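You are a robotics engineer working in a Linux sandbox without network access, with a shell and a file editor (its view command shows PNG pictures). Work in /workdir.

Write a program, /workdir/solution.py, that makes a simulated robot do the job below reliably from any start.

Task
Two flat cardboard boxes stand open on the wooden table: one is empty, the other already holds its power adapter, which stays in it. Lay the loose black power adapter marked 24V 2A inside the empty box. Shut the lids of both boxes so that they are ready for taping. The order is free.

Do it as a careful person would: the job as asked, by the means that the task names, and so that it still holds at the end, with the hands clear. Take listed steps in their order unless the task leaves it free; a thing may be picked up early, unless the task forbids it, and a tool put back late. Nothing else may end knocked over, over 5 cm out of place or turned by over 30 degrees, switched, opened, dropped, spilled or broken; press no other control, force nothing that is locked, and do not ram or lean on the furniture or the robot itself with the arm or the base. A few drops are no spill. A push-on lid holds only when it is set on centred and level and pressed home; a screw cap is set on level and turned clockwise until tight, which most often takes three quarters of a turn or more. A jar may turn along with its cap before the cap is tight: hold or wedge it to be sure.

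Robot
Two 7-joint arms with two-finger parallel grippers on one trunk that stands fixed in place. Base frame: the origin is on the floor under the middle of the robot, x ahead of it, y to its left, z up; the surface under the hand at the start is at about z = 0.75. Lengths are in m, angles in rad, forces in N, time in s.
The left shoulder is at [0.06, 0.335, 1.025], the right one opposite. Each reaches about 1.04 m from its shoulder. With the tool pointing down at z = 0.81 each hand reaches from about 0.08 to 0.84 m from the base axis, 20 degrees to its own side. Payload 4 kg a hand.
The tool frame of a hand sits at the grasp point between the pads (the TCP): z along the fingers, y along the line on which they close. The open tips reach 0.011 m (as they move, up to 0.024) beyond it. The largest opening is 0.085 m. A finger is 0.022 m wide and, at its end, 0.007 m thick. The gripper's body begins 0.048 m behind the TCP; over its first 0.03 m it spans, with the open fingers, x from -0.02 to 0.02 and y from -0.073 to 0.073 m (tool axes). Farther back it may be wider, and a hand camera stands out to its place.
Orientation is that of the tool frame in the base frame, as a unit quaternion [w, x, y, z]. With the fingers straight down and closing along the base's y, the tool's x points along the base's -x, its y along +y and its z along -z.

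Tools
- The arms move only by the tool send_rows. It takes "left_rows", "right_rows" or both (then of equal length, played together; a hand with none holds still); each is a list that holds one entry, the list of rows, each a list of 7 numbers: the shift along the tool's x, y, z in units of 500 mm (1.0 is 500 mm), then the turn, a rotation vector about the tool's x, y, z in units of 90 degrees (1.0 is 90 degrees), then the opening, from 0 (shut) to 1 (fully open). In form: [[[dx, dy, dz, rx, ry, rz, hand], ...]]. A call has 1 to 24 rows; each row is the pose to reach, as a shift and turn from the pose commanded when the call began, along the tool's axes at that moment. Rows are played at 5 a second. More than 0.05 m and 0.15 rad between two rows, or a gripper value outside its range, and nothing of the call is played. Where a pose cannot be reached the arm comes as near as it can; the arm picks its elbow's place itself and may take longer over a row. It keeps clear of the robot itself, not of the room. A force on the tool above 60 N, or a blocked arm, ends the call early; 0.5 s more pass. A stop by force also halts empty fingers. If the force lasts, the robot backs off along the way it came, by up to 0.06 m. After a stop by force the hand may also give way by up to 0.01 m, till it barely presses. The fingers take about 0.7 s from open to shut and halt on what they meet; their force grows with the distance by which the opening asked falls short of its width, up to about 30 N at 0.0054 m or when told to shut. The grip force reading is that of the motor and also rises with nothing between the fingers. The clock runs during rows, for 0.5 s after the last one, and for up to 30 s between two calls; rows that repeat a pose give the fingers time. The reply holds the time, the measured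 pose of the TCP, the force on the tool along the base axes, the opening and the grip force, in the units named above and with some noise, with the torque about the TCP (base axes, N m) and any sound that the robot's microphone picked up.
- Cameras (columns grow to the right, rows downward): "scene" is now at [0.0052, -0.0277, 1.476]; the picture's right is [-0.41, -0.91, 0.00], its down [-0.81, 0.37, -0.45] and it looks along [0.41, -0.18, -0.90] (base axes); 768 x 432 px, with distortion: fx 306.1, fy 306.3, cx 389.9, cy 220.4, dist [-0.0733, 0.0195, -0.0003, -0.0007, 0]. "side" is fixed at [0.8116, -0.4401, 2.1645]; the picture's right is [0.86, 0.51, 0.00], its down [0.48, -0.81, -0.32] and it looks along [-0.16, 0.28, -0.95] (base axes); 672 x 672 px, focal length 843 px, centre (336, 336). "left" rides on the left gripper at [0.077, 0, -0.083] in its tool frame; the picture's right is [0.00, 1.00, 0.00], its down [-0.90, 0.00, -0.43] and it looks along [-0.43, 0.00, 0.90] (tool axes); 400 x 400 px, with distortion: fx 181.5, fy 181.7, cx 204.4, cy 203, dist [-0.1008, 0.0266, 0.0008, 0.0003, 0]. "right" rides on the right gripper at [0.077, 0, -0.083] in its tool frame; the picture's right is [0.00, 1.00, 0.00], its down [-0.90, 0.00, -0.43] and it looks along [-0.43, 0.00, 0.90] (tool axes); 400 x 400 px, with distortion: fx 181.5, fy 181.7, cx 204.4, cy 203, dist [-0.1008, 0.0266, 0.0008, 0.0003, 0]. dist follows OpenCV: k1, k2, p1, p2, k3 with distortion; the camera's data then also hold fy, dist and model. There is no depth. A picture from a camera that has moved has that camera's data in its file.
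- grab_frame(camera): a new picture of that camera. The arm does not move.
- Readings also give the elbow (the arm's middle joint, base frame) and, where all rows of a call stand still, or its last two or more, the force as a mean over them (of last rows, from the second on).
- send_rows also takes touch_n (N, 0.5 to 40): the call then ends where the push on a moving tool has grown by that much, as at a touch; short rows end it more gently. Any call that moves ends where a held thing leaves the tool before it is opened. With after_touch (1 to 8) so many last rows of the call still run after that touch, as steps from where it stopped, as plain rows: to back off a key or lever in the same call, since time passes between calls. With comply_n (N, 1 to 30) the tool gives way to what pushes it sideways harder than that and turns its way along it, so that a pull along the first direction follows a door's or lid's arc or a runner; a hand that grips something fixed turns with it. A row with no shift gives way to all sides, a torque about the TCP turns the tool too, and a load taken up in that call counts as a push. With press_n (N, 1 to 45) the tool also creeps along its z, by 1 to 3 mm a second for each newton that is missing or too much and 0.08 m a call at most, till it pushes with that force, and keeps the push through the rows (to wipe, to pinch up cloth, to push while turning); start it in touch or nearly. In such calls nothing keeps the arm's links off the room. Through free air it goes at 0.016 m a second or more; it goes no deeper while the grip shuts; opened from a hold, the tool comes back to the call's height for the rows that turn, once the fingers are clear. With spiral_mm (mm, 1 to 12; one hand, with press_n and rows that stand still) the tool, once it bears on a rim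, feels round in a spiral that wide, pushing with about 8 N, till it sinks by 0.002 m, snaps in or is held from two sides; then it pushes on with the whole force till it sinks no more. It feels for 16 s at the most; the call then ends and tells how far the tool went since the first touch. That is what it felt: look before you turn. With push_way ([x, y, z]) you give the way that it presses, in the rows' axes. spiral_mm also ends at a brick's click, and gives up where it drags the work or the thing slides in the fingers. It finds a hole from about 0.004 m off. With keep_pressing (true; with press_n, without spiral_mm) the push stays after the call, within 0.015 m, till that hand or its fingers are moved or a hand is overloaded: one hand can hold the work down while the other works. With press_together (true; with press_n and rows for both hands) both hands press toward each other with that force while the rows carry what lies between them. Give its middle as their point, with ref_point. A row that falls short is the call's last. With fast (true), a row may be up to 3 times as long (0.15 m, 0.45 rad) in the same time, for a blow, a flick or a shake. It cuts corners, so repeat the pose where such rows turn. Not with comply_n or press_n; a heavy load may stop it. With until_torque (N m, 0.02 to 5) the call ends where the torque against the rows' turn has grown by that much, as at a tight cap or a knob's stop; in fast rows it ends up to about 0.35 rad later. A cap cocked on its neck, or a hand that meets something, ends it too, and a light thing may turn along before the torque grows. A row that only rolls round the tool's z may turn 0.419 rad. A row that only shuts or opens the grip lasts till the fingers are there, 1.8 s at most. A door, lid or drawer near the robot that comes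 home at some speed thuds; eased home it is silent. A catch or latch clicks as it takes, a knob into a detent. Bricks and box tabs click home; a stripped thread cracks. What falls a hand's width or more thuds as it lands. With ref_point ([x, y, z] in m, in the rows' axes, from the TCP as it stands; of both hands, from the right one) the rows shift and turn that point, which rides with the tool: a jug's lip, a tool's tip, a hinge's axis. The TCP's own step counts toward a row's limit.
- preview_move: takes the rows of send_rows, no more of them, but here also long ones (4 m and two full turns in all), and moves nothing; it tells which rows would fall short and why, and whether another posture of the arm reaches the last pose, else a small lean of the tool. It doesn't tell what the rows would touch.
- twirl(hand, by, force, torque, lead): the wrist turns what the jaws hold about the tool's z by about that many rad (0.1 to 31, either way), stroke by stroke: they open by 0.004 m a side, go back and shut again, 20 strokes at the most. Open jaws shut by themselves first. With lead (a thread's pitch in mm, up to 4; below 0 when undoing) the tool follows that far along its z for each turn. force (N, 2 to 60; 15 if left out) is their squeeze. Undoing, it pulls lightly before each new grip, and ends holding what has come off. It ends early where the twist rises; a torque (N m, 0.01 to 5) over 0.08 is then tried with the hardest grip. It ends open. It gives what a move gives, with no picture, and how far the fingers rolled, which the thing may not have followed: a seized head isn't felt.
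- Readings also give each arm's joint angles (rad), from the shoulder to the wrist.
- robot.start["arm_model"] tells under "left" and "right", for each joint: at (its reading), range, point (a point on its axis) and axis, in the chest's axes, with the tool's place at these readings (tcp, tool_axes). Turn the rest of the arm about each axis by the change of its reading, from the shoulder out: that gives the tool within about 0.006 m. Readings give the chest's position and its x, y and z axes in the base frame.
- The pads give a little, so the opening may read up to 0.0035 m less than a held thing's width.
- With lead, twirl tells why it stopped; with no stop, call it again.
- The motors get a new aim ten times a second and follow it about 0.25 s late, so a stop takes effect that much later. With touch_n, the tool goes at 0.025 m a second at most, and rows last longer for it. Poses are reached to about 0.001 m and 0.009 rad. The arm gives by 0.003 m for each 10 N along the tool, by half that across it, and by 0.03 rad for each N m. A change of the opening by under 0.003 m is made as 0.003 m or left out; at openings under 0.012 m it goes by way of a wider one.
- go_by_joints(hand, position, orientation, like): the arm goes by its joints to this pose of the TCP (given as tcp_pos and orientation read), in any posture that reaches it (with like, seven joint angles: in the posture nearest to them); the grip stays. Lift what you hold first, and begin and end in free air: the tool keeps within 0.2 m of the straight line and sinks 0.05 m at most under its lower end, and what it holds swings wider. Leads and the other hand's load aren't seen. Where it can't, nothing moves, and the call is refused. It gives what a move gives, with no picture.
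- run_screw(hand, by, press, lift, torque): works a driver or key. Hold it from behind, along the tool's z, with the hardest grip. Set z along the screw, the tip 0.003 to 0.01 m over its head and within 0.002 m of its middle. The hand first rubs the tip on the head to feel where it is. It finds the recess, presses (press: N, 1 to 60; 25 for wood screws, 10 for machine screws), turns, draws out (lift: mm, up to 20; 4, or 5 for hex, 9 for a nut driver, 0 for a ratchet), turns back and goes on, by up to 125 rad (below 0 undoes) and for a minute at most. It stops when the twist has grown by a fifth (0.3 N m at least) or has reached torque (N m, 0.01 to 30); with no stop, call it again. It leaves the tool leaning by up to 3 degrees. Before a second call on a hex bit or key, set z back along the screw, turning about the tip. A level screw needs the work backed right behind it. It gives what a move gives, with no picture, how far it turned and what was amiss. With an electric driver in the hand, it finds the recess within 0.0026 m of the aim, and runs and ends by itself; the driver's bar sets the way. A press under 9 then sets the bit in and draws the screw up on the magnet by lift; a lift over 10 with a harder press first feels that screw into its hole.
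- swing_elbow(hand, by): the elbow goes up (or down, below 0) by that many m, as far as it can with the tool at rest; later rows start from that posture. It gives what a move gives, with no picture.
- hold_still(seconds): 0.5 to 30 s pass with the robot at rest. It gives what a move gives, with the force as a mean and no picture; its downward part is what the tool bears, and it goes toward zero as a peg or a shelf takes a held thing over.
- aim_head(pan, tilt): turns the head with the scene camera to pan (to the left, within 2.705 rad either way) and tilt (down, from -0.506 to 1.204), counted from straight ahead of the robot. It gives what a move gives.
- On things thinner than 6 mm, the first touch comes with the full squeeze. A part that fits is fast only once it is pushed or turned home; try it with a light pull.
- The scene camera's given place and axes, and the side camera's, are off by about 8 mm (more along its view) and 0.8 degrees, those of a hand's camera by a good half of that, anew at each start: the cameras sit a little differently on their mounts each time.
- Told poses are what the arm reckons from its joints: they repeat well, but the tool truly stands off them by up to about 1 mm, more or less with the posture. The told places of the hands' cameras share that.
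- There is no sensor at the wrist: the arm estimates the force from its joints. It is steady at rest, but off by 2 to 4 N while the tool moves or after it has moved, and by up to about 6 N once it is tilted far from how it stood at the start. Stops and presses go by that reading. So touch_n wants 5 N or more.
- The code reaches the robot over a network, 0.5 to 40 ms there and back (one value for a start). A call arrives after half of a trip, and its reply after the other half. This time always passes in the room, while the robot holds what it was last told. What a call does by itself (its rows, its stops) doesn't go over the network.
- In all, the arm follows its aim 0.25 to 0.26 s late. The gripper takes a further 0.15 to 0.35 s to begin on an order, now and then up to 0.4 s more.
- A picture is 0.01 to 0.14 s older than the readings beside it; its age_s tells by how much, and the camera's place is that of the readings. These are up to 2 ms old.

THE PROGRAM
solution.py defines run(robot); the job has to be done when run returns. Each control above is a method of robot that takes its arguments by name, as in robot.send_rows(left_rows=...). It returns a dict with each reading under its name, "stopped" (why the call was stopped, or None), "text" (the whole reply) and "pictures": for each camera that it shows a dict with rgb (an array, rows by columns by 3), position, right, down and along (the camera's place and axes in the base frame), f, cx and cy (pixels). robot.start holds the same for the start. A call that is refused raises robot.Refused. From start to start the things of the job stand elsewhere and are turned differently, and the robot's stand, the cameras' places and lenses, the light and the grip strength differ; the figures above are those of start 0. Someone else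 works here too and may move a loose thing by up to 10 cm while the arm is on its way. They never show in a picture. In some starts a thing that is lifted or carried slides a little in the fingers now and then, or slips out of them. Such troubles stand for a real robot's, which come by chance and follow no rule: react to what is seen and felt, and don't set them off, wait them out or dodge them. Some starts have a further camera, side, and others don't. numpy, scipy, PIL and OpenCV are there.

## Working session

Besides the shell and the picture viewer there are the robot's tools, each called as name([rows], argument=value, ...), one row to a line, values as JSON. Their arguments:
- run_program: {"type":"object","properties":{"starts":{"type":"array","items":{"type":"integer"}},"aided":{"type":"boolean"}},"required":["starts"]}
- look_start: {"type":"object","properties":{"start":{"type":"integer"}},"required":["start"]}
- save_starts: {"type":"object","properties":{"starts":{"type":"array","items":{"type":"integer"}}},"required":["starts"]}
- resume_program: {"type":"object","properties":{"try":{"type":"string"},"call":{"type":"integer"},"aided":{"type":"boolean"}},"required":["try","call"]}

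Start 0 reads:
clock: 0.0
left_tcp_pos: [0.421, 0.1832, 1.0792]
left_orientation: [0.0, 0.001, 1.0, 0.0]
left_contact_force: [0.0, 0.0, 0.0]
left_moment: [0.0, 0.0, 0.0]
left_finger_gap: 0.0853
left_gripper_force: 0.1
left_joint angles: [-0.061, 0.234, -0.567, 1.524, 0.126, 1.421, 2.63]
left_elbow: [0.1539, 0.342, 1.4352]
right_tcp_pos: [0.4244, -0.1779, 1.1021]
right_orientation: [0.0, 0.002, 1.0, 0.0]
right_contact_force: [0.0, 0.0, 0.0]
right_moment: [0.0, 0.0, 0.0]
right_finger_gap: 0.0853
right_gripper_force: 0.2
right_joint angles: [-0.204, 0.283, -0.812, 1.438, 0.204, 1.508, 2.539]
right_elbow: [0.1688, -0.3599, 1.4297]
chest position: [0.0, -0.0, 1.0249]
chest axes: [[1.0, -0.0002, 0.0], [0.0002, 1.0, 0.0], [0.0, 0.0, 1.0]]
head pan, tilt: [-0.426, 1.108]
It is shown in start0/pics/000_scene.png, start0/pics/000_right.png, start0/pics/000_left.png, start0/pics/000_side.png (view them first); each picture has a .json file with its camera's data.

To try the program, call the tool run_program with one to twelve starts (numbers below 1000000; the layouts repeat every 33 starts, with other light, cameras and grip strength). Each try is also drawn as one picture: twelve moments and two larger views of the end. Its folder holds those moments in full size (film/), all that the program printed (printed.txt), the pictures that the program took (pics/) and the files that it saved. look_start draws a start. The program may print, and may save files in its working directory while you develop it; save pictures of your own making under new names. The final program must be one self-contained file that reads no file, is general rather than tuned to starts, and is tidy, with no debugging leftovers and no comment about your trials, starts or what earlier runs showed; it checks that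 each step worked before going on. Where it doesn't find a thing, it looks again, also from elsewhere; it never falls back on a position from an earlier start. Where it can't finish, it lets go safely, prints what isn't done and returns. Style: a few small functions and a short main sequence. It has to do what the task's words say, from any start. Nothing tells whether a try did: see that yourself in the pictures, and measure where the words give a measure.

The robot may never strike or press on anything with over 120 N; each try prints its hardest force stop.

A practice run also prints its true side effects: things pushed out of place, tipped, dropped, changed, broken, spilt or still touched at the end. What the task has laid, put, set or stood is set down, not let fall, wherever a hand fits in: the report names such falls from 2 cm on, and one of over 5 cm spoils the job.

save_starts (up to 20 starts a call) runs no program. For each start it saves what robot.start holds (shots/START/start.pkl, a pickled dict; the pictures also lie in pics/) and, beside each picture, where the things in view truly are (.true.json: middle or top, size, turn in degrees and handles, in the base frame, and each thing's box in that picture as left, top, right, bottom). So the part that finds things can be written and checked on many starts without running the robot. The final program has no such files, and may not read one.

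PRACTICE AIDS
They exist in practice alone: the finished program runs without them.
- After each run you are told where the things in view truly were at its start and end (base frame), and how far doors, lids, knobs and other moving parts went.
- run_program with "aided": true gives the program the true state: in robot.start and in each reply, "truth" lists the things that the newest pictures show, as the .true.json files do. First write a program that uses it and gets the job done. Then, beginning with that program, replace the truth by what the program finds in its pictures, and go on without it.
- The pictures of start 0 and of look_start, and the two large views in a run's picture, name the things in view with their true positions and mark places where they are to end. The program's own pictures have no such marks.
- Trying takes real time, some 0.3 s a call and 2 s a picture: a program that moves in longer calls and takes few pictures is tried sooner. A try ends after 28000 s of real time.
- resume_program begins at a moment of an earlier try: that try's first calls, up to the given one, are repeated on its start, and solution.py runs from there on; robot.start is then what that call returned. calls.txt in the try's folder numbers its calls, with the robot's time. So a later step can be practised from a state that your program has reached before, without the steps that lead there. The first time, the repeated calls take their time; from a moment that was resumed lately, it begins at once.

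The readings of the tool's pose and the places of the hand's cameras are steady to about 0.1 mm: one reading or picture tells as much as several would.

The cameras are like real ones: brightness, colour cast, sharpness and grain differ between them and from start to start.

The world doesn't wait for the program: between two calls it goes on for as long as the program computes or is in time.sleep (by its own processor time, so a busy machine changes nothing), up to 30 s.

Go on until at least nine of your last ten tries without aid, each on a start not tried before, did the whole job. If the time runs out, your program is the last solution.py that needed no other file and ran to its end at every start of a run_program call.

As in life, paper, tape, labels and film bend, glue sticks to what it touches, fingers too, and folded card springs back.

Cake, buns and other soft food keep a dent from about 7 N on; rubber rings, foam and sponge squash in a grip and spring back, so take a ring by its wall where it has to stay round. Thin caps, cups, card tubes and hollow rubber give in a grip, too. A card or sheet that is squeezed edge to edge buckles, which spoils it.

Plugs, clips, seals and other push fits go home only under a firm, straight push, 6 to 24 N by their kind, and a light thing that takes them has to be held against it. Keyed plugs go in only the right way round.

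```bash
cd /workdir; ls -laR . | head -50; for f in start0/pics/*.json; do echo $f; cat $f; echo; done; nproc; python3 -V; python3 -c "import cv2,scipy,numpy;print(cv2.__version__,scipy.__version__,numpy.__version__)"; pip list 2>/dev/null
```

```text
.:
total 16
drwxr-xr-x  4 agent agent 4096 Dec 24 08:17 .
drwxr-xr-x 22 root  root  4096 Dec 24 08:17 ..
drwxr-xr-x  2 agent agent 4096 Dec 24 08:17 pics
drwxr-xr-x  3 agent agent 4096 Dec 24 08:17 start0

./pics:
total 8
drwxr-xr-x 2 agent agent 4096 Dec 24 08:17 .
drwxr-xr-x 4 agent agent 4096 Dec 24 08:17 ..

./start0:
total 12
drwxr-xr-x 3 agent agent 4096 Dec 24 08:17 .
drwxr-xr-x 4 agent agent 4096 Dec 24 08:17 ..
drwxr-xr-x 2 agent agent 4096 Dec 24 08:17 pics

./start0/pics:
total 1364
drwxr-xr-x 2 agent agent   4096 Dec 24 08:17 .
drwxr-xr-x 3 agent agent   4096 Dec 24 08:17 ..
-rw-r--r-- 1 agent agent    274 Jan  1  1970 000_left.json
-rw-r--r-- 1 agent agent 233747 Jan  1  1970 000_left.png
-rw-r--r-- 1 agent agent    275 Jan  1  1970 000_right.json
-rw-r--r-- 1 agent agent 169310 Jan  1  1970 000_right.png
-rw-r--r-- 1 agent agent    278 Jan  1  1970 000_scene.json
-rw-r--r-- 1 agent agent 401214 Jan  1  1970 000_scene.png
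-rw-r--r-- 1 agent agent    197 Jan  1  1970 000_side.json
-rw-r--r-- 1 agent agent 560675 Jan  1  1970 000_side.png
start0/pics/000_left.json
{"position": [0.3451, 0.1833, 1.1631], "right": [0.0012, 1.0, -0.001], "down": [0.9025, -0.0006, 0.4307], "along": [0.4307, -0.0014, -0.9025], "f": 181.5, "cx": 204.4, "cy": 203.0, "fy": 181.7, "dist": [-0.1008, 0.0266, 0.0008, 0.0003, 0], "model": "radial", "age_s": 0.022}
start0/pics/000_right.json
{"position": [0.3485, -0.1783, 1.1851], "right": [0.0023, 1.0, -0.001], "down": [0.9021, -0.0017, 0.4316], "along": [0.4316, -0.0019, -0.9021], "f": 181.5, "cx": 204.4, "cy": 203.0, "fy": 181.7, "dist": [-0.1008, 0.0266, 0.0008, 0.0003, 0], "model": "radial", "age_s": 0.048}
start0/pics/000_scene.json
{"position": [0.0052, -0.0277, 1.476], "right": [-0.4138, -0.9103, 0.0], "down": [-0.815, 0.3705, -0.4455], "along": [0.4056, -0.1844, -0.8953], "f": 306.1, "cx": 389.9, "cy": 220.4, "fy": 306.3, "dist": [-0.0733, 0.0195, -0.0003, -0.0007, 0], "model": "radial", "age_s": 0.049}
start0/pics/000_side.json
{"position": [0.8116, -0.4401, 2.1645], "right": [0.8603, 0.5097, 0.0], "down": [0.4827, -0.8147, -0.3213], "along": [-0.1638, 0.2765, -0.947], "f": 842.6, "cx": 336.0, "cy": 336.0, "age_s": 0.025}
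2
Python 3.13.15
4.12.0 1.16.1 2.3.5
```

View /workdir/start0/pics/000_scene.png

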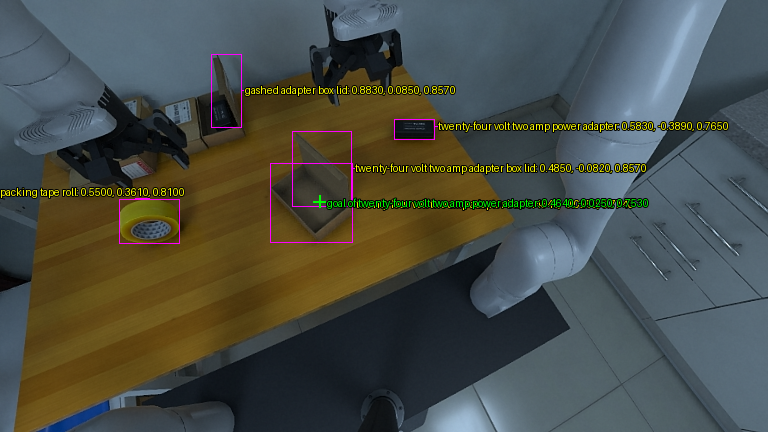

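View /workdir/start0/pics/000_right.png

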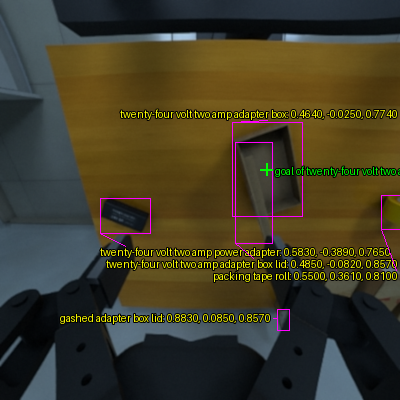

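View /workdir/start0/pics/000_left.png

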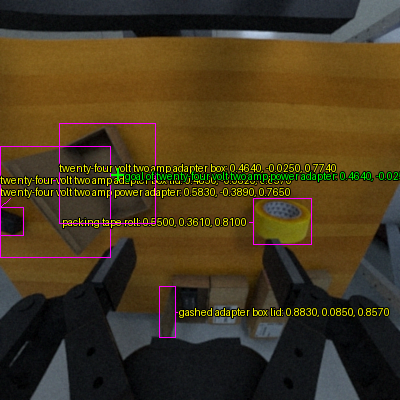

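View /workdir/start0/pics/000_side.png

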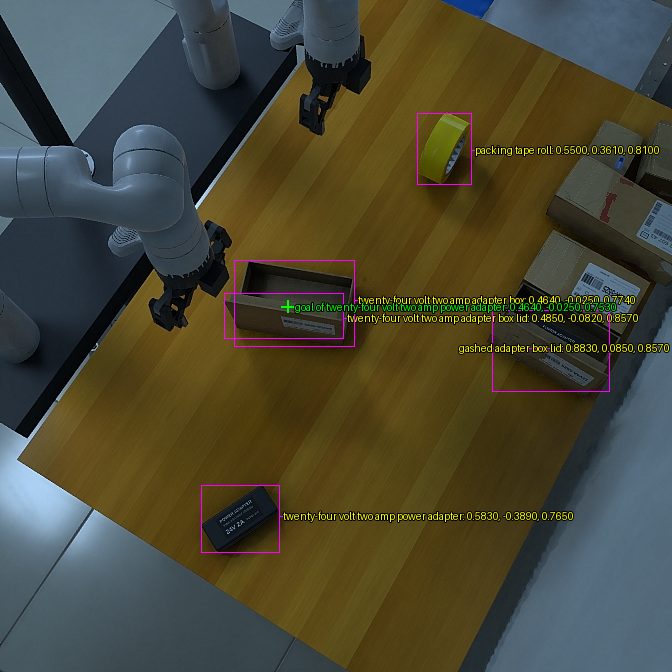

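save_starts(starts=[0,1,2,3,4,5,6,7,8,9,10,11,12,13,14,15,16,17,18,19])

```text
shots/0: start.pkl, pics/000_scene.true.json, pics/000_right.true.json, pics/000_left.true.json, pics/000_side.true.json
shots/1: start.pkl, pics/000_scene.true.json, pics/000_right.true.json, pics/000_left.true.json, pics/000_side.true.json
shots/2: start.pkl, pics/000_scene.true.json, pics/000_right.true.json, pics/000_left.true.json, pics/000_side.true.json
shots/3: start.pkl, pics/000_scene.true.json, pics/000_right.true.json, pics/000_left.true.json, pics/000_side.true.json
shots/4: start.pkl, pics/000_scene.true.json, pics/000_right.true.json, pics/000_left.true.json, pics/000_side.true.json
shots/5: start.pkl, pics/000_scene.true.json, pics/000_right.true.json, pics/000_left.true.json, pics/000_side.true.json
shots/6: start.pkl, pics/000_scene.true.json, pics/000_right.true.json, pics/000_left.true.json, pics/000_side.true.json
shots/7: start.pkl, pics/000_scene.true.json, pics/000_right.true.json, pics/000_left.true.json, pics/000_side.true.json
shots/8: start.pkl, pics/000_scene.true.json, pics/000_right.true.json, pics/000_left.true.json, pics/000_side.true.json
shots/9: start.pkl, pics/000_scene.true.json, pics/000_right.true.json, pics/000_left.true.json, pics/000_side.true.json
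shots/10: start.pkl, pics/000_scene.true.json, pics/000_right.true.json, pics/000_left.true.json, pics/000_side.true.json
shots/11: start.pkl, pics/000_scene.true.json, pics/000_right.true.json, pics/000_left.true.json, pics/000_side.true.json
shots/12: start.pkl, pics/000_scene.true.json, pics/000_right.true.json, pics/000_left.true.json, pics/000_side.true.json
shots/13: start.pkl, pics/000_scene.true.json, pics/000_right.true.json, pics/000_left.true.json, pics/000_side.true.json
shots/14: start.pkl, pics/000_scene.true.json, pics/000_right.true.json, pics/000_left.true.json, pics/000_side.true.json
shots/15: start.pkl, pics/000_scene.true.json, pics/000_right.true.json, pics/000_left.true.json, pics/000_side.true.json
shots/16: start.pkl, pics/000_scene.true.json, pics/000_right.true.json, pics/000_left.true.json, pics/000_side.true.json
shots/17: start.pkl, pics/000_scene.true.json, pics/000_right.true.json, pics/000_left.true.json, pics/000_side.true.json
shots/18: start.pkl, pics/000_scene.true.json, pics/000_right.true.json, pics/000_left.true.json, pics/000_side.true.json
shots/19: start.pkl, pics/000_scene.true.json, pics/000_right.true.json, pics/000_left.true.json, pics/000_side.true.json
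```

```bash
cd /workdir; ls -R shots/0; for f in shots/0/pics/*.true.json; do echo $f; cat $f; echo; done; python3 -c "
import pickle
d=pickle.load(open('shots/0/start.pkl','rb'))
for k,v in d.items():
    if k=='pictures':
        for c,p in v.items(): print(c,{a:(b if a!='rgb' else b.shape) for a,b in p.items()})
    else: print(k,':',v)
"
```

```text
shots/0:
pics
start.pkl

shots/0/pics:
000_left.json
000_left.png
000_left.true.json
000_right.json
000_right.png
000_right.true.json
000_scene.json
000_scene.png
000_scene.true.json
000_side.json
000_side.png
000_side.true.json
shots/0/pics/000_left.true.json
{"time_s": 0.0, "things": [{"name": "twenty-four volt two amp power adapter", "centre": [0.583, -0.389, 0.765], "size": [0.118, 0.052, 0.031], "yaw": 65.0, "tilt": 0, "foot_top_z": [0.75, 0.781], "box": [-2, 207, 23, 235]}, {"name": "twenty-four volt two amp adapter box", "top": [0.464, -0.025, 0.753], "size": [0.104, 0.182], "yaw": -70.0}, {"name": "twenty-four volt two amp adapter box lid", "centre": [0.485, -0.082, 0.857], "handles": [[0.487, -0.086, 0.908]], "moves": "turns", "axis": [0.94, 0.35, 0.0], "pivot": [0.483, -0.077, 0.798], "now": 95.0, "shut_open": [0.0, 170.0], "box": [0, 146, 110, 257]}, {"name": "gashed adapter box lid", "centre": [0.883, 0.085, 0.857], "handles": [[0.883, 0.08, 0.908]], "moves": "turns", "axis": [1.0, -0.04, 0.0], "pivot": [0.883, 0.089, 0.798], "now": 95.0, "shut_open": [0.0, 170.0], "box": [159, 286, 175, 337]}, {"name": "packing tape roll", "centre": [0.55, 0.361, 0.81], "size": [0.12, 0.12, 0.048], "yaw": -89.0, "tilt": 90, "foot_top_z": [0.75, 0.87], "box": [253, 198, 311, 244]}, {"name": "twenty-four volt two amp adapter box", "centre": [0.464, -0.025, 0.774], "size": [0.114, 0.192, 0.048], "yaw": -70.0, "tilt": 0, "foot_top_z":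 [0.75, 0.797], "box": [59, 123, 155, 223]}]}
shots/0/pics/000_right.true.json
{"time_s": 0.0, "things": [{"name": "twenty-four volt two amp power adapter", "centre": [0.583, -0.389, 0.765], "size": [0.118, 0.052, 0.031], "yaw": 65.0, "tilt": 0, "foot_top_z": [0.75, 0.781], "box": [100, 198, 150, 233]}, {"name": "twenty-four volt two amp adapter box", "top": [0.464, -0.025, 0.753], "size": [0.104, 0.182], "yaw": -70.0}, {"name": "twenty-four volt two amp adapter box lid", "centre": [0.485, -0.082, 0.857], "handles": [[0.487, -0.086, 0.908]], "moves": "turns", "axis": [0.94, 0.35, 0.0], "pivot": [0.483, -0.077, 0.798], "now": 95.0, "shut_open": [0.0, 170.0], "box": [235, 142, 272, 243]}, {"name": "gashed adapter box lid", "centre": [0.883, 0.085, 0.857], "handles": [[0.883, 0.08, 0.908]], "moves": "turns", "axis": [1.0, -0.04, 0.0], "pivot": [0.883, 0.089, 0.798], "now": 95.0, "shut_open": [0.0, 170.0], "box": [277, 309, 289, 330]}, {"name": "packing tape roll", "centre": [0.55, 0.361, 0.81], "size": [0.12, 0.12, 0.048], "yaw": -89.0, "tilt": 90, "foot_top_z": [0.75, 0.87], "box": [381, 195, 411, 229]}, {"name": "twenty-four volt two amp adapter box", "centre": [0.464, -0.025, 0.774], "size": [0.114, 0.192, 0.048], "yaw": -70.0, "tilt": 0, "foot_top_z": [0.75, 0.797], "box": [232, 122, 302, 216]}]}
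shots/0/pics/000_scene.true.json
{"time_s": 0.0, "things": [{"name": "twenty-four volt two amp power adapter", "centre": [0.583, -0.389, 0.765], "size": [0.118, 0.052, 0.031], "yaw": 65.0, "tilt": 0, "foot_top_z": [0.75, 0.781], "box": [394, 119, 434, 139]}, {"name": "twenty-four volt two amp adapter box", "top": [0.464, -0.025, 0.753], "size": [0.104, 0.182], "yaw": -70.0}, {"name": "twenty-four volt two amp adapter box lid", "centre": [0.485, -0.082, 0.857], "handles": [[0.487, -0.086, 0.908]], "moves": "turns", "axis": [0.94, 0.35, 0.0], "pivot": [0.483, -0.077, 0.798], "now": 95.0, "shut_open": [0.0, 170.0], "box": [292, 131, 351, 206]}, {"name": "gashed adapter box lid", "centre": [0.883, 0.085, 0.857], "handles": [[0.883, 0.08, 0.908]], "moves": "turns", "axis": [1.0, -0.04, 0.0], "pivot": [0.883, 0.089, 0.798], "now": 95.0, "shut_open": [0.0, 170.0], "box": [211, 54, 241, 127]}, {"name": "packing tape roll", "centre": [0.55, 0.361, 0.81], "size": [0.12, 0.12, 0.048], "yaw": -89.0, "tilt": 90, "foot_top_z": [0.75, 0.87], "box": [119, 199, 179, 243]}, {"name": "twenty-four volt two amp adapter box", "centre": [0.464, -0.025, 0.774], "size": [0.114, 0.192, 0.048], "yaw": -70.0, "tilt": 0, "foot_top_z": [0.75, 0.797], "box": [270, 163, 352, 242]}]}
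shots/0/pics/000_side.true.json
{"time_s": 0.0, "things": [{"name": "twenty-four volt two amp power adapter", "centre": [0.583, -0.389, 0.765], "size": [0.118, 0.052, 0.031], "yaw": 65.0, "tilt": 0, "foot_top_z": [0.75, 0.781], "box": [201, 485, 279, 552]}, {"name": "twenty-four volt two amp adapter box", "top": [0.464, -0.025, 0.753], "size": [0.104, 0.182], "yaw": -70.0}, {"name": "twenty-four volt two amp adapter box lid", "centre": [0.485, -0.082, 0.857], "handles": [[0.487, -0.086, 0.908]], "moves": "turns", "axis": [0.94, 0.35, 0.0], "pivot": [0.483, -0.077, 0.798], "now": 95.0, "shut_open": [0.0, 170.0], "box": [224, 293, 343, 338]}, {"name": "gashed adapter box lid", "centre": [0.883, 0.085, 0.857], "handles": [[0.883, 0.08, 0.908]], "moves": "turns", "axis": [1.0, -0.04, 0.0], "pivot": [0.883, 0.089, 0.798], "now": 95.0, "shut_open": [0.0, 170.0], "box": [492, 310, 609, 391]}, {"name": "packing tape roll", "centre": [0.55, 0.361, 0.81], "size": [0.12, 0.12, 0.048], "yaw": -89.0, "tilt": 90, "foot_top_z": [0.75, 0.87], "box": [417, 113, 471, 184]}, {"name": "twenty-four volt two amp adapter box", "centre": [0.464, -0.025, 0.774], "size": [0.114, 0.192, 0.048], "yaw": -70.0, "tilt": 0, "foot_top_z": [0.75, 0.797], "box": [234, 260, 354, 346]}]}
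stopped : None
text : clock: 0.0
left_tcp_pos: [0.421, 0.1832, 1.0792]
left_orientation: [0.0, 0.001, 1.0, 0.0]
left_contact_force: [0.0, 0.0, 0.0]
left_moment: [0.0, 0.0, 0.0]
left_finger_gap: 0.0853
left_gripper_force: 0.1
left_joint angles: [-0.061, 0.234, -0.567, 1.524, 0.126, 1.421, 2.63]
left_elbow: [0.1539, 0.342, 1.4352]
right_tcp_pos: [0.4244, -0.1779, 1.1021]
right_orientation: [0.0, 0.002, 1.0, 0.0]
right_contact_force: [0.0, 0.0, 0.0]
right_moment: [0.0, 0.0, 0.0]
right_finger_gap: 0.0853
right_gripper_force: 0.2
right_joint angles: [-0.204, 0.283, -0.812, 1.438, 0.204, 1.508, 2.539]
right_elbow: [0.1688, -0.3599, 1.4297]
chest position: [0.0, -0.0, 1.0249]
chest axes: [[1.0, -0.0002, 0.0], [0.0002, 1.0, 0.0], [0.0, 0.0, 1.0]]
head pan, tilt: [-0.426, 1.108]
clock : 0.0
left_tcp_pos : [0.421, 0.1832, 1.0792]
left_orientation : [0.0, 0.001, 1.0, 0.0]
left_contact_force : [0.0, 0.0, 0.0]
left_moment : [0.0, 0.0, 0.0]
left_finger_gap : 0.0853
left_gripper_force : 0.1
left_joint angles : [-0.061, 0.234, -0.567, 1.524, 0.126, 1.421, 2.63]
left_elbow : [0.1539, 0.342, 1.4352]
right_tcp_pos : [0.4244, -0.1779, 1.1021]
right_orientation : [0.0, 0.002, 1.0, 0.0]
right_contact_force : [0.0, 0.0, 0.0]
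right_moment : [0.0, 0.0, 0.0]
right_finger_gap : 0.0853
right_gripper_force : 0.2
right_joint angles : [-0.204, 0.283, -0.812, 1.438, 0.204, 1.508, 2.539]
right_elbow : [0.1688, -0.3599, 1.4297]
chest position : [0.0, -0.0, 1.0249]
chest axes : [[1.0, -0.0002, 0.0], [0.0002, 1.0, 0.0], [0.0, 0.0, 1.0]]
head pan, tilt : [-0.426, 1.108]
scene {'position': array([ 0.0052, -0.0277,  1.476 ]), 'right': array([-0.4138, -0.9103,  0.    ]), 'down': array([-0.815 ,  0.3705, -0.4455]), 'along': array([ 0.4056, -0.1844, -0.8953]), 'f': 306.1, 'cx': 389.9, 'cy': 220.4, 'fy': 306.3, 'dist': array([-0.0733,  0.0195, -0.0003, -0.0007,  0.    ]), 'model': 'radial', 'age_s': 0.049, 'rgb': (432, 768, 3)}
right {'position': array([ 0.3485, -0.1783,  1.1851]), 'right': array([ 0.0023,  1.    , -0.001 ]), 'down': array([ 0.9021, -0.0017,  0.4316]), 'along': array([ 0.4316, -0.0019, -0.9021]), 'f': 181.5, 'cx': 204.4, 'cy': 203.0, 'fy': 181.7, 'dist': array([-0.1008,  0.0266,  0.0008,  0.0003,  0.    ]), 'model': 'radial', 'age_s': 0.048, 'rgb': (400, 400, 3)}
left {'position': array([0.3451, 0.1833, 1.1631]), 'right': array([ 0.0012,  1.    , -0.001 ]), 'down': array([ 9.025e-01, -6.000e-04,  4.307e-01]), 'along': array([ 0.4307, -0.0014, -0.9025]), 'f': 181.5, 'cx': 204.4, 'cy': 203.0, 'fy': 181.7, 'dist': array([-0.1008,  0.0266,  0.0008,  0.0003,  0.    ]), 'model': 'radial', 'age_s': 0.022, 'rgb': (400, 400, 3)}
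side {'position': array([ 0.8116, -0.4401,  2.1645]), 'right': array([0.8603, 0.5097, 0.    ]), 'down': array([ 0.4827, -0.8147, -0.3213]), 'along': array([-0.1638,  0.2765, -0.947 ]), 'f': 842.6, 'cx': 336.0, 'cy': 336.0, 'age_s': 0.025, 'rgb': (672, 672, 3)}
arm_model : {'left': {'at': [-0.06039, 0.23422, -0.56741, 1.52332, 0.12601, 1.4214, 2.62986], 'range': [[-3.05433, 3.05433], [-2.19911, 2.19911], [-3.05433, 3.05433], [0.03491, 2.53073], [-3.05433, 3.05433], [-2.04204, 2.04204], [-3.05433, 3.05433]], 'point': [[0.06, 0.33, -0.1284], [0.0597, 0.3354, 0.0], [0.108, 0.3447, 0.2046], [0.1538, 0.3421, 0.4101], [0.3303, 0.2352, 0.3797], [0.4214, 0.1836, 0.3639], [0.4212, 0.1834, 0.1964]], 'axis': [[0.0, 0.0, -1.0], [-0.0603, 0.9982, 0.0], [0.2317, 0.014, 0.9727], [0.4709, 0.8733, -0.1248], [0.8612, -0.4858, -0.1494], [0.4912, 0.871, -0.0005], [-0.0008, -0.0002, -1.0]], 'slides': [False, False, False, False, False, False, False], 'tcp': [0.4211, 0.1834, 0.0544], 'tool_axes': [[-1.0, 0.0017, 0.0008], [0.0017, 1.0, -0.0002], [-0.0008, -0.0002, -1.0]]}, 'right': {'at': [-0.20473, 0.28222, -0.81088, 1.4378, 0.20403, 1.50779, 2.5398], 'range': [[-3.05433, 3.05433], [-2.19911, 2.19911], [-3.05433, 3.05433], [0.03491, 2.53073], [-3.05433, 3.05433], [-2.04204, 2.04204], [-3.05433, 3.05433]], 'point': [[0.06, -0.33, -0.1284], [0.0589, -0.3353, 0.0], [0.115, -0.3534, 0.2021], [0.1689, -0.3601, 0.4054], [0.3373, -0.2377, 0.3936], [0.4245, -0.1779, 0.3869], [0.4244, -0.1778, 0.2195]], 'axis': [[0.0, 0.0, 1.0], [0.2033, 0.9791, 0.0], [-0.2727, 0.0566, -0.9604], [-0.5416, 0.816, 0.2019], [-0.8243, -0.5626, 0.0629], [-0.5638, 0.8259, -0.0003], [-0.0002, 0.0002, 1.0]], 'slides': [False, False, False, False, False, False, False], 'tcp': [0.4245, -0.1778, 0.0774], 'tool_axes': [[-1.0, 0.0029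, -0.0002], [0.0029, 1.0, -0.0002], [0.0002, -0.0002, -1.0]]}}
```

```bash
cd /workdir; cat > summ.py <<'E'
import pickle,json,glob,sys
for s in map(int,sys.argv[1:]):
    d=pickle.load(open(f'shots/{s}/start.pkl','rb'))
    T={}
    for f in glob.glob(f'shots/{s}/pics/*.true.json'):
        for t in json.load(open(f))['things']:
            T[(t['name'],'top' in t)]=t
    print('==',s,list(d['pictures']),d['left_tcp_pos'],d['right_tcp_pos'],d['head pan, tilt'],d['chest position'])
    for k,t in sorted(T.items()):
        t.pop('box',None); n=t.pop('name')
        print('   ',n.replace('twenty-four volt two amp','24'),' '.join(f'{a}={b}' for a,b in t.items() if a not in('moves','shut_open')))
E
python3 summ.py $(seq 0 19)
python3 - <<'E'
from PIL import Image
import os
for g in range(4):
    im=Image.new('RGB',(1536,1296))
    for i in range(6):
        s=g*6+i
        if s<20: im.paste(Image.open(f'/workdir/shots/{s}/pics/000_scene.png'),((i%2)*768,(i//2)*432))
    im.save(f'/tmp/sc{g}.png')
E
```

```text
== 0 ['scene', 'right', 'left', 'side'] [0.421, 0.1832, 1.0792] [0.4244, -0.1779, 1.1021] [-0.426, 1.108] [0.0, -0.0, 1.0249]
    gashed adapter box lid centre=[0.883, 0.085, 0.857] handles=[[0.883, 0.08, 0.908]] axis=[1.0, -0.04, 0.0] pivot=[0.883, 0.089, 0.798] now=95.0
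    packing tape roll centre=[0.55, 0.361, 0.81] size=[0.12, 0.12, 0.048] yaw=-89.0 tilt=90 foot_top_z=[0.75, 0.87]
    24 adapter box centre=[0.464, -0.025, 0.774] size=[0.114, 0.192, 0.048] yaw=-70.0 tilt=0 foot_top_z=[0.75, 0.797]
    24 adapter box top=[0.464, -0.025, 0.753] size=[0.104, 0.182] yaw=-70.0
    24 adapter box lid centre=[0.485, -0.082, 0.857] handles=[[0.487, -0.086, 0.908]] axis=[0.94, 0.35, 0.0] pivot=[0.483, -0.077, 0.798] now=95.0
    24 power adapter centre=[0.583, -0.389, 0.765] size=[0.118, 0.052, 0.031] yaw=65.0 tilt=0 foot_top_z=[0.75, 0.781]
== 1 ['scene', 'right', 'left', 'side'] [0.4031, 0.2217, 1.1094] [0.4229, -0.1801, 1.0893] [-0.082, 0.66] [-0.0001, 0.0, 1.025]
    gashed adapter box lid centre=[0.933, 0.085, 0.857] handles=[[0.933, 0.08, 0.908]] axis=[1.0, -0.04, 0.0] pivot=[0.933, 0.089, 0.798] now=95.0
    packing tape roll centre=[0.6, 0.361, 0.81] size=[0.12, 0.12, 0.048] yaw=-89.0 tilt=90 foot_top_z=[0.75, 0.87]
    24 adapter box centre=[0.645, 0.004, 0.774] size=[0.114, 0.192, 0.048] yaw=57.0 tilt=0 foot_top_z=[0.75, 0.797]
    24 adapter box top=[0.645, 0.004, 0.753] size=[0.104, 0.182] yaw=57.0
    24 adapter box lid centre=[0.678, 0.054, 0.857] handles=[[0.681, 0.059, 0.908]] axis=[-0.84, 0.55, 0.0] pivot=[0.675, 0.05, 0.798] now=95.0
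    24 power adapter centre=[0.595, -0.331, 0.765] size=[0.118, 0.052, 0.031] yaw=54.0 tilt=0 foot_top_z=[0.75, 0.781]
== 2 ['scene', 'right', 'left', 'side'] [0.3908, 0.2424, 1.123] [0.4381, -0.14, 1.0924] [0.023, 0.946] [0.0, -0.0001, 1.0248]
    gashed adapter box lid centre=[0.883, 0.085, 0.857] handles=[[0.883, 0.08, 0.908]] axis=[1.0, -0.04, 0.0] pivot=[0.883, 0.089, 0.798] now=95.0
    packing tape roll centre=[0.55, 0.361, 0.81] size=[0.12, 0.12, 0.048] yaw=-89.0 tilt=90 foot_top_z=[0.75, 0.87]
    24 adapter box centre=[0.524, 0.1, 0.774] size=[0.114, 0.192, 0.048] yaw=-143.0 tilt=0 foot_top_z=[0.75, 0.797]
    24 adapter box top=[0.524, 0.1, 0.753] size=[0.104, 0.182] yaw=-143.0
    24 adapter box lid centre=[0.476, 0.064, 0.857] handles=[[0.472, 0.061, 0.908]] axis=[0.6, -0.8, 0.0] pivot=[0.479, 0.067, 0.798] now=95.0
    24 power adapter centre=[0.712, -0.207, 0.765] size=[0.118, 0.052, 0.031] yaw=-76.0 tilt=0 foot_top_z=[0.75, 0.781]
== 3 ['scene', 'right', 'left', 'side'] [0.4081, 0.2121, 1.1011] [0.4375, -0.1414, 1.0534] [0.367, 0.761] [-0.0002, -0.0, 1.0248]
    gashed adapter box lid centre=[0.933, 0.085, 0.857] handles=[[0.933, 0.08, 0.908]] axis=[1.0, -0.04, 0.0] pivot=[0.933, 0.09, 0.798] now=95.0
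    packing tape roll centre=[0.599, 0.361, 0.81] size=[0.12, 0.12, 0.048] yaw=-89.0 tilt=90 foot_top_z=[0.75, 0.87]
    24 adapter box centre=[0.623, 0.161, 0.774] size=[0.114, 0.192, 0.048] yaw=7.0 tilt=0 foot_top_z=[0.75, 0.797]
    24 adapter box top=[0.623, 0.161, 0.753] size=[0.104, 0.182] yaw=7.0
    24 adapter box lid centre=[0.683, 0.169, 0.857] handles=[[0.688, 0.169, 0.908]] axis=[-0.13, 0.99, 0.0] pivot=[0.678, 0.168, 0.798] now=95.0
    24 power adapter centre=[0.682, -0.132, 0.765] size=[0.118, 0.052, 0.031] yaw=42.0 tilt=0 foot_top_z=[0.75, 0.781]
== 4 ['scene', 'right', 'left', 'side'] [0.4187, 0.1901, 1.0707] [0.3373, -0.5436, 1.1449] [0.169, 0.829] [-0.0001, 0.0, 1.0247]
    gashed adapter box lid centre=[0.883, 0.085, 0.857] handles=[[0.883, 0.08, 0.908]] axis=[1.0, -0.04, 0.0] pivot=[0.883, 0.09, 0.798] now=95.0
    packing tape roll centre=[0.549, 0.361, 0.81] size=[0.12, 0.12, 0.048] yaw=-89.0 tilt=90 foot_top_z=[0.75, 0.87]
    24 adapter box centre=[0.463, 0.077, 0.774] size=[0.114, 0.192, 0.048] yaw=-5.0 tilt=0 foot_top_z=[0.75, 0.797]
    24 adapter box top=[0.463, 0.077, 0.753] size=[0.104, 0.182] yaw=-5.0
    24 adapter box lid centre=[0.523, 0.071, 0.857] handles=[[0.528, 0.071, 0.908]] axis=[0.1, 1.0, 0.0] pivot=[0.518, 0.072, 0.798] now=95.0
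    24 power adapter centre=[0.667, -0.244, 0.765] size=[0.118, 0.052, 0.031] yaw=-86.0 tilt=0 foot_top_z=[0.75, 0.781]
== 5 ['scene', 'right', 'left', 'side'] [0.4073, 0.2139, 1.1015] [0.4139, -0.2, 1.1398] [-0.175, 0.958] [0.0002, 0.0, 1.0248]
    gashed adapter box lid centre=[0.883, 0.035, 0.857] handles=[[0.883, 0.03, 0.908]] axis=[1.0, -0.04, 0.0] pivot=[0.883, 0.04, 0.798] now=95.0
    packing tape roll centre=[0.549, 0.311, 0.81] size=[0.12, 0.12, 0.048] yaw=-89.0 tilt=90 foot_top_z=[0.75, 0.87]
    24 adapter box centre=[0.49, -0.007, 0.774] size=[0.114, 0.192, 0.048] yaw=164.0 tilt=0 foot_top_z=[0.75, 0.797]
    24 adapter box top=[0.49, -0.007, 0.753] size=[0.104, 0.182] yaw=164.0
    24 adapter box lid centre=[0.432, 0.01, 0.857] handles=[[0.427, 0.011, 0.908]] axis=[-0.28, -0.96, 0.0] pivot=[0.437, 0.008, 0.798] now=95.0
    24 power adapter centre=[0.455, -0.204, 0.765] size=[0.118, 0.052, 0.031] yaw=-151.0 tilt=0 foot_top_z=[0.75, 0.781]
== 6 ['scene', 'right', 'left', 'side'] [0.4342, 0.1506, 1.1033] [0.4068, -0.2144, 1.0876] [-0.447, 0.88] [0.0, 0.0002, 1.0248]
    gashed adapter box lid centre=[0.883, 0.035, 0.857] handles=[[0.883, 0.03, 0.908]] axis=[1.0, -0.04, 0.0] pivot=[0.883, 0.039, 0.798] now=95.0
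    packing tape roll centre=[0.55, 0.311, 0.81] size=[0.12, 0.12, 0.048] yaw=-89.0 tilt=90 foot_top_z=[0.75, 0.87]
    24 adapter box centre=[0.624, -0.004, 0.774] size=[0.114, 0.192, 0.048] yaw=158.0 tilt=0 foot_top_z=[0.75, 0.797]
    24 adapter box top=[0.624, -0.004, 0.753] size=[0.104, 0.182] yaw=158.0
    24 adapter box lid centre=[0.568, 0.018, 0.857] handles=[[0.563, 0.02, 0.908]] axis=[-0.37, -0.93, 0.0] pivot=[0.572, 0.017, 0.798] now=95.0
    24 power adapter centre=[0.467, -0.205, 0.765] size=[0.118, 0.052, 0.031] yaw=129.0 tilt=0 foot_top_z=[0.75, 0.781]
== 7 ['scene', 'right', 'left', 'side'] [0.4053, 0.2169, 1.134] [0.4511, -0.0882, 1.0449] [0.061, 0.859] [-0.0, -0.0, 1.0248]
    gashed adapter box lid centre=[0.883, 0.135, 0.857] handles=[[0.883, 0.13, 0.908]] axis=[1.0, -0.04, 0.0] pivot=[0.883, 0.139, 0.798] now=95.0
    packing tape roll centre=[0.55, 0.411, 0.81] size=[0.12, 0.12, 0.048] yaw=-89.0 tilt=90 foot_top_z=[0.75, 0.87]
    24 adapter box centre=[0.617, 0.147, 0.774] size=[0.114, 0.192, 0.048] yaw=-29.0 tilt=0 foot_top_z=[0.75, 0.797]
    24 adapter box top=[0.617, 0.147, 0.753] size=[0.104, 0.182] yaw=-29.0
    24 adapter box lid centre=[0.67, 0.118, 0.857] handles=[[0.674, 0.115, 0.908]] axis=[0.48, 0.88, 0.0] pivot=[0.666, 0.12, 0.798] now=95.0
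    24 power adapter centre=[0.681, -0.117, 0.765] size=[0.118, 0.052, 0.031] yaw=49.0 tilt=0 foot_top_z=[0.75, 0.781]
== 8 ['scene', 'right', 'left', 'side'] [0.4268, 0.1712, 1.1198] [0.4467, -0.1096, 1.0445] [-0.028, 0.75] [-0.0001, 0.0, 1.0249]
    gashed adapter box lid centre=[0.883, 0.185, 0.857] handles=[[0.883, 0.18, 0.908]] axis=[1.0, -0.04, 0.0] pivot=[0.883, 0.19, 0.798] now=95.0
    packing tape roll centre=[0.549, 0.461, 0.81] size=[0.12, 0.12, 0.048] yaw=-89.0 tilt=90 foot_top_z=[0.75, 0.87]
    24 adapter box centre=[0.694, -0.007, 0.774] size=[0.114, 0.192, 0.048] yaw=174.0 tilt=0 foot_top_z=[0.75, 0.797]
    24 adapter box top=[0.694, -0.007, 0.753] size=[0.104, 0.182] yaw=174.0
    24 adapter box lid centre=[0.634, -0.001, 0.857] handles=[[0.629, -0.001, 0.908]] axis=[-0.1, -1.0, 0.0] pivot=[0.639, -0.002, 0.798] now=95.0
    24 power adapter centre=[0.611, -0.274, 0.765] size=[0.118, 0.052, 0.031] yaw=155.0 tilt=0 foot_top_z=[0.75, 0.781]
== 9 ['scene', 'right', 'left', 'side'] [0.368, 0.275, 1.1447] [0.4512, -0.0894, 1.0867] [-0.049, 0.733] [0.0001, 0.0, 1.0248]
    gashed adapter box lid centre=[0.883, 0.135, 0.857] handles=[[0.883, 0.13, 0.908]] axis=[1.0, -0.04, 0.0] pivot=[0.883, 0.139, 0.798] now=95.0
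    packing tape roll centre=[0.55, 0.411, 0.81] size=[0.12, 0.12, 0.048] yaw=-89.0 tilt=90 foot_top_z=[0.75, 0.87]
    24 adapter box centre=[0.502, 0.117, 0.774] size=[0.114, 0.192, 0.048] yaw=-165.0 tilt=0 foot_top_z=[0.75, 0.797]
    24 adapter box top=[0.502, 0.117, 0.753] size=[0.104, 0.182] yaw=-165.0
    24 adapter box lid centre=[0.444, 0.102, 0.857] handles=[[0.439, 0.1, 0.908]] axis=[0.25, -0.97, 0.0] pivot=[0.448, 0.103, 0.798] now=95.0
    24 power adapter centre=[0.619, -0.262, 0.765] size=[0.118, 0.052, 0.031] yaw=-114.0 tilt=0 foot_top_z=[0.75, 0.781]
== 10 ['scene', 'right', 'left', 'side'] [0.4355, 0.1463, 1.1288] [0.4889, -0.2375, 1.0407] [0.031, 0.916] [-0.0002, 0.0001, 1.0246]
    gashed adapter box lid centre=[0.883, 0.035, 0.857] handles=[[0.883, 0.03, 0.908]] axis=[1.0, -0.04, 0.0] pivot=[0.883, 0.039, 0.798] now=95.0
    packing tape roll centre=[0.55, 0.311, 0.81] size=[0.12, 0.12, 0.048] yaw=-89.0 tilt=90 foot_top_z=[0.75, 0.87]
    24 adapter box centre=[0.661, 0.017, 0.774] size=[0.114, 0.192, 0.048] yaw=82.0 tilt=0 foot_top_z=[0.75, 0.797]
    24 adapter box top=[0.661, 0.017, 0.753] size=[0.104, 0.182] yaw=82.0
    24 adapter box lid centre=[0.67, 0.077, 0.857] handles=[[0.67, 0.081, 0.908]] axis=[-0.99, 0.14, 0.0] pivot=[0.669, 0.072, 0.798] now=95.0
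    24 power adapter centre=[0.658, -0.211, 0.765] size=[0.118, 0.052, 0.031] yaw=144.0 tilt=0 foot_top_z=[0.75, 0.781]
== 11 ['scene', 'right', 'left', 'side'] [0.4122, 0.2031, 1.1368] [0.4455, -0.1154, 1.07] [0.094, 0.846] [-0.0, -0.0, 1.0249]
    gashed adapter box lid centre=[0.883, 0.085, 0.857] handles=[[0.883, 0.08, 0.908]] axis=[1.0, -0.04, 0.0] pivot=[0.883, 0.089, 0.798] now=95.0
    packing tape roll centre=[0.55, 0.361, 0.81] size=[0.12, 0.12, 0.048] yaw=-89.0 tilt=90 foot_top_z=[0.75, 0.87]
    24 adapter box centre=[0.592, 0.189, 0.774] size=[0.114, 0.192, 0.048] yaw=105.0 tilt=0 foot_top_z=[0.75, 0.797]
    24 adapter box top=[0.592, 0.189, 0.753] size=[0.104, 0.182] yaw=105.0
    24 adapter box lid centre=[0.576, 0.247, 0.857] handles=[[0.575, 0.252, 0.908]] axis=[-0.96, -0.26, 0.0] pivot=[0.577, 0.243, 0.798] now=95.0
    24 power adapter centre=[0.644, -0.345, 0.765] size=[0.118, 0.052, 0.031] yaw=14.0 tilt=0 foot_top_z=[0.75, 0.781]
== 12 ['scene', 'right', 'left', 'side'] [0.4777, 0.259, 1.04] [0.4347, -0.1504, 1.0975] [0.044, 0.949] [0.0001, 0.0001, 1.0248]
    gashed adapter box lid centre=[0.883, 0.035, 0.857] handles=[[0.883, 0.03, 0.908]] axis=[1.0, -0.04, 0.0] pivot=[0.883, 0.039, 0.798] now=95.0
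    packing tape roll centre=[0.55, 0.311, 0.81] size=[0.12, 0.12, 0.048] yaw=-89.0 tilt=90 foot_top_z=[0.75, 0.87]
    24 adapter box centre=[0.471, 0.005, 0.774] size=[0.114, 0.192, 0.048] yaw=-1.0 tilt=0 foot_top_z=[0.75, 0.797]
    24 adapter box top=[0.471, 0.005, 0.753] size=[0.104, 0.182] yaw=-1.0
    24 adapter box lid centre=[0.531, 0.004, 0.857] handles=[[0.536, 0.004, 0.908]] axis=[0.01, 1.0, 0.0] pivot=[0.527, 0.004, 0.798] now=95.0
    24 power adapter centre=[0.59, -0.318, 0.765] size=[0.118, 0.052, 0.031] yaw=139.0 tilt=0 foot_top_z=[0.75, 0.781]
== 13 ['scene', 'right', 'left', 'side'] [0.4282, 0.1679, 1.1186] [0.4194, -0.1895, 1.094] [0.122, 0.747] [-0.0001, -0.0001, 1.0248]
    gashed adapter box lid centre=[0.933, 0.085, 0.857] handles=[[0.933, 0.08, 0.908]] axis=[1.0, -0.04, 0.0] pivot=[0.933, 0.09, 0.798] now=95.0
    packing tape roll centre=[0.599, 0.361, 0.81] size=[0.12, 0.12, 0.048] yaw=-89.0 tilt=90 foot_top_z=[0.75, 0.87]
    24 adapter box centre=[0.55, 0.013, 0.774] size=[0.114, 0.192, 0.048] yaw=70.0 tilt=0 foot_top_z=[0.75, 0.797]
    24 adapter box top=[0.55, 0.013, 0.753] size=[0.104, 0.182] yaw=70.0
    24 adapter box lid centre=[0.571, 0.069, 0.857] handles=[[0.573, 0.074, 0.908]] axis=[-0.94, 0.35, 0.0] pivot=[0.569, 0.065, 0.798] now=95.0
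    24 power adapter centre=[0.604, -0.198, 0.765] size=[0.118, 0.052, 0.031] yaw=-60.0 tilt=0 foot_top_z=[0.75, 0.781]
== 14 ['scene', 'right', 'left', 'side'] [0.4223, 0.3421, 1.1102] [0.4812, -0.5503, 1.0926] [0.527, 0.949] [-0.0, 0.0001, 1.0248]
    gashed adapter box lid centre=[0.883, 0.135, 0.857] handles=[[0.883, 0.13, 0.908]] axis=[1.0, -0.04, 0.0] pivot=[0.883, 0.139, 0.798] now=95.0
    packing tape roll centre=[0.55, 0.411, 0.81] size=[0.12, 0.12, 0.048] yaw=-89.0 tilt=90 foot_top_z=[0.75, 0.87]
    24 adapter box centre=[0.555, 0.246, 0.774] size=[0.114, 0.192, 0.048] yaw=96.0 tilt=0 foot_top_z=[0.75, 0.797]
    24 adapter box top=[0.555, 0.246, 0.753] size=[0.104, 0.182] yaw=96.0
    24 adapter box lid centre=[0.549, 0.306, 0.857] handles=[[0.549, 0.311, 0.908]] axis=[-1.0, -0.1, 0.0] pivot=[0.55, 0.301, 0.798] now=95.0
    24 power adapter centre=[0.755, 0.004, 0.765] size=[0.118, 0.052, 0.031] yaw=129.0 tilt=0 foot_top_z=[0.75, 0.781]
== 15 ['scene', 'right', 'left', 'side'] [0.4573, 0.2936, 1.0741] [0.4394, -0.1357, 1.0487] [-0.398, 0.873] [0.0001, -0.0, 1.025]
    gashed adapter box lid centre=[0.883, 0.085, 0.857] handles=[[0.883, 0.08, 0.908]] axis=[1.0, -0.04, 0.0] pivot=[0.883, 0.089, 0.798] now=95.0
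    packing tape roll centre=[0.55, 0.361, 0.81] size=[0.12, 0.12, 0.048] yaw=-89.0 tilt=90 foot_top_z=[0.75, 0.87]
    24 adapter box centre=[0.652, 0.12, 0.774] size=[0.114, 0.192, 0.048] yaw=96.0 tilt=0 foot_top_z=[0.75, 0.797]
    24 adapter box top=[0.652, 0.12, 0.753] size=[0.104, 0.182] yaw=96.0
    24 adapter box lid centre=[0.646, 0.18, 0.857] handles=[[0.645, 0.185, 0.908]] axis=[-0.99, -0.1, 0.0] pivot=[0.646, 0.175, 0.798] now=95.0
    24 power adapter centre=[0.478, -0.303, 0.765] size=[0.118, 0.052, 0.031] yaw=3.0 tilt=0 foot_top_z=[0.75, 0.781]
== 16 ['scene', 'right', 'left', 'side'] [0.4003, 0.2261, 1.097] [0.4493, -0.0958, 1.1215] [0.422, 0.819] [-0.0, -0.0001, 1.0248]
    gashed adapter box lid centre=[0.883, 0.135, 0.857] handles=[[0.883, 0.13, 0.908]] axis=[1.0, -0.04, 0.0] pivot=[0.883, 0.139, 0.798] now=95.0
    packing tape roll centre=[0.55, 0.411, 0.81] size=[0.12, 0.12, 0.048] yaw=-89.0 tilt=90 foot_top_z=[0.75, 0.87]
    24 adapter box top=[0.737, 0.051, 0.753] size=[0.104, 0.182] yaw=-97.0
    24 adapter box lid centre=[0.729, -0.009, 0.857] handles=[[0.729, -0.014, 0.908]] axis=[0.99, -0.13, 0.0] pivot=[0.73, -0.004, 0.798] now=95.0
    24 power adapter centre=[0.58, -0.071, 0.765] size=[0.118, 0.052, 0.031] yaw=78.0 tilt=0 foot_top_z=[0.75, 0.781]
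== 17 ['scene', 'right', 'left', 'side'] [0.4038, 0.2204, 1.1039] [0.4308, -0.162, 1.0998] [-0.316, 0.822] [0.0001, -0.0001, 1.0249]
    gashed adapter box lid centre=[0.883, 0.135, 0.857] handles=[[0.883, 0.13, 0.908]] axis=[1.0, -0.04, 0.0] pivot=[0.883, 0.14, 0.798] now=95.0
    packing tape roll centre=[0.549, 0.411, 0.81] size=[0.12, 0.12, 0.048] yaw=-89.0 tilt=90 foot_top_z=[0.75, 0.87]
    24 adapter box centre=[0.64, 0.11, 0.774] size=[0.114, 0.192, 0.048] yaw=103.0 tilt=0 foot_top_z=[0.75, 0.797]
    24 adapter box top=[0.64, 0.11, 0.753] size=[0.104, 0.182] yaw=103.0
    24 adapter box lid centre=[0.627, 0.169, 0.857] handles=[[0.626, 0.174, 0.908]] axis=[-0.98, -0.22, 0.0] pivot=[0.628, 0.164, 0.798] now=95.0
    24 power adapter centre=[0.721, -0.256, 0.765] size=[0.118, 0.052, 0.031] yaw=28.0 tilt=0 foot_top_z=[0.75, 0.781]
== 18 ['scene', 'right', 'left', 'side'] [0.4166, 0.1943, 1.0843] [0.3286, -0.5516, 1.0568] [0.052, 0.723] [0.0, 0.0, 1.0248]
    gashed adapter box lid centre=[0.933, 0.035, 0.857] handles=[[0.933, 0.03, 0.908]] axis=[1.0, -0.04, 0.0] pivot=[0.933, 0.039, 0.798] now=95.0
    packing tape roll centre=[0.6, 0.311, 0.81] size=[0.12, 0.12, 0.048] yaw=-89.0 tilt=90 foot_top_z=[0.75, 0.87]
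    24 adapter box centre=[0.566, 0.073, 0.774] size=[0.114, 0.192, 0.048] yaw=-58.0 tilt=0 foot_top_z=[0.75, 0.797]
    24 adapter box top=[0.566, 0.073, 0.753] size=[0.104, 0.182] yaw=-58.0
    24 adapter box lid centre=[0.598, 0.022, 0.857] handles=[[0.601, 0.018, 0.908]] axis=[0.85, 0.53, 0.0] pivot=[0.596, 0.026, 0.798] now=95.0
    24 power adapter centre=[0.838, -0.163, 0.765] size=[0.118, 0.052, 0.031] yaw=179.0 tilt=0 foot_top_z=[0.75, 0.781]
== 19 ['scene', 'right', 'left', 'side'] [0.4402, 0.3191, 1.0494] [0.4436, -0.1221, 1.0821] [-0.314, 0.984] [-0.0, 0.0001, 1.0247]
    gashed adapter box lid centre=[0.933, 0.135, 0.857] handles=[[0.933, 0.13, 0.908]] axis=[1.0, -0.04, 0.0] pivot=[0.933, 0.14, 0.798] now=95.0
    packing tape roll centre=[0.599, 0.411, 0.81] size=[0.12, 0.12, 0.048] yaw=-89.0 tilt=90 foot_top_z=[0.75, 0.87]
    24 adapter box centre=[0.632, 0.151, 0.774] size=[0.114, 0.192, 0.048] yaw=-123.0 tilt=0 foot_top_z=[0.75, 0.797]
    24 adapter box top=[0.632, 0.151, 0.753] size=[0.104, 0.182] yaw=-123.0
    24 adapter box lid centre=[0.599, 0.1, 0.857] handles=[[0.597, 0.096, 0.908]] axis=[0.84, -0.54, 0.0] pivot=[0.602, 0.104, 0.798] now=95.0
    24 power adapter centre=[0.629, -0.169, 0.765] size=[0.118, 0.052, 0.031] yaw=-163.0 tilt=0 foot_top_z=[0.75, 0.781]
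```

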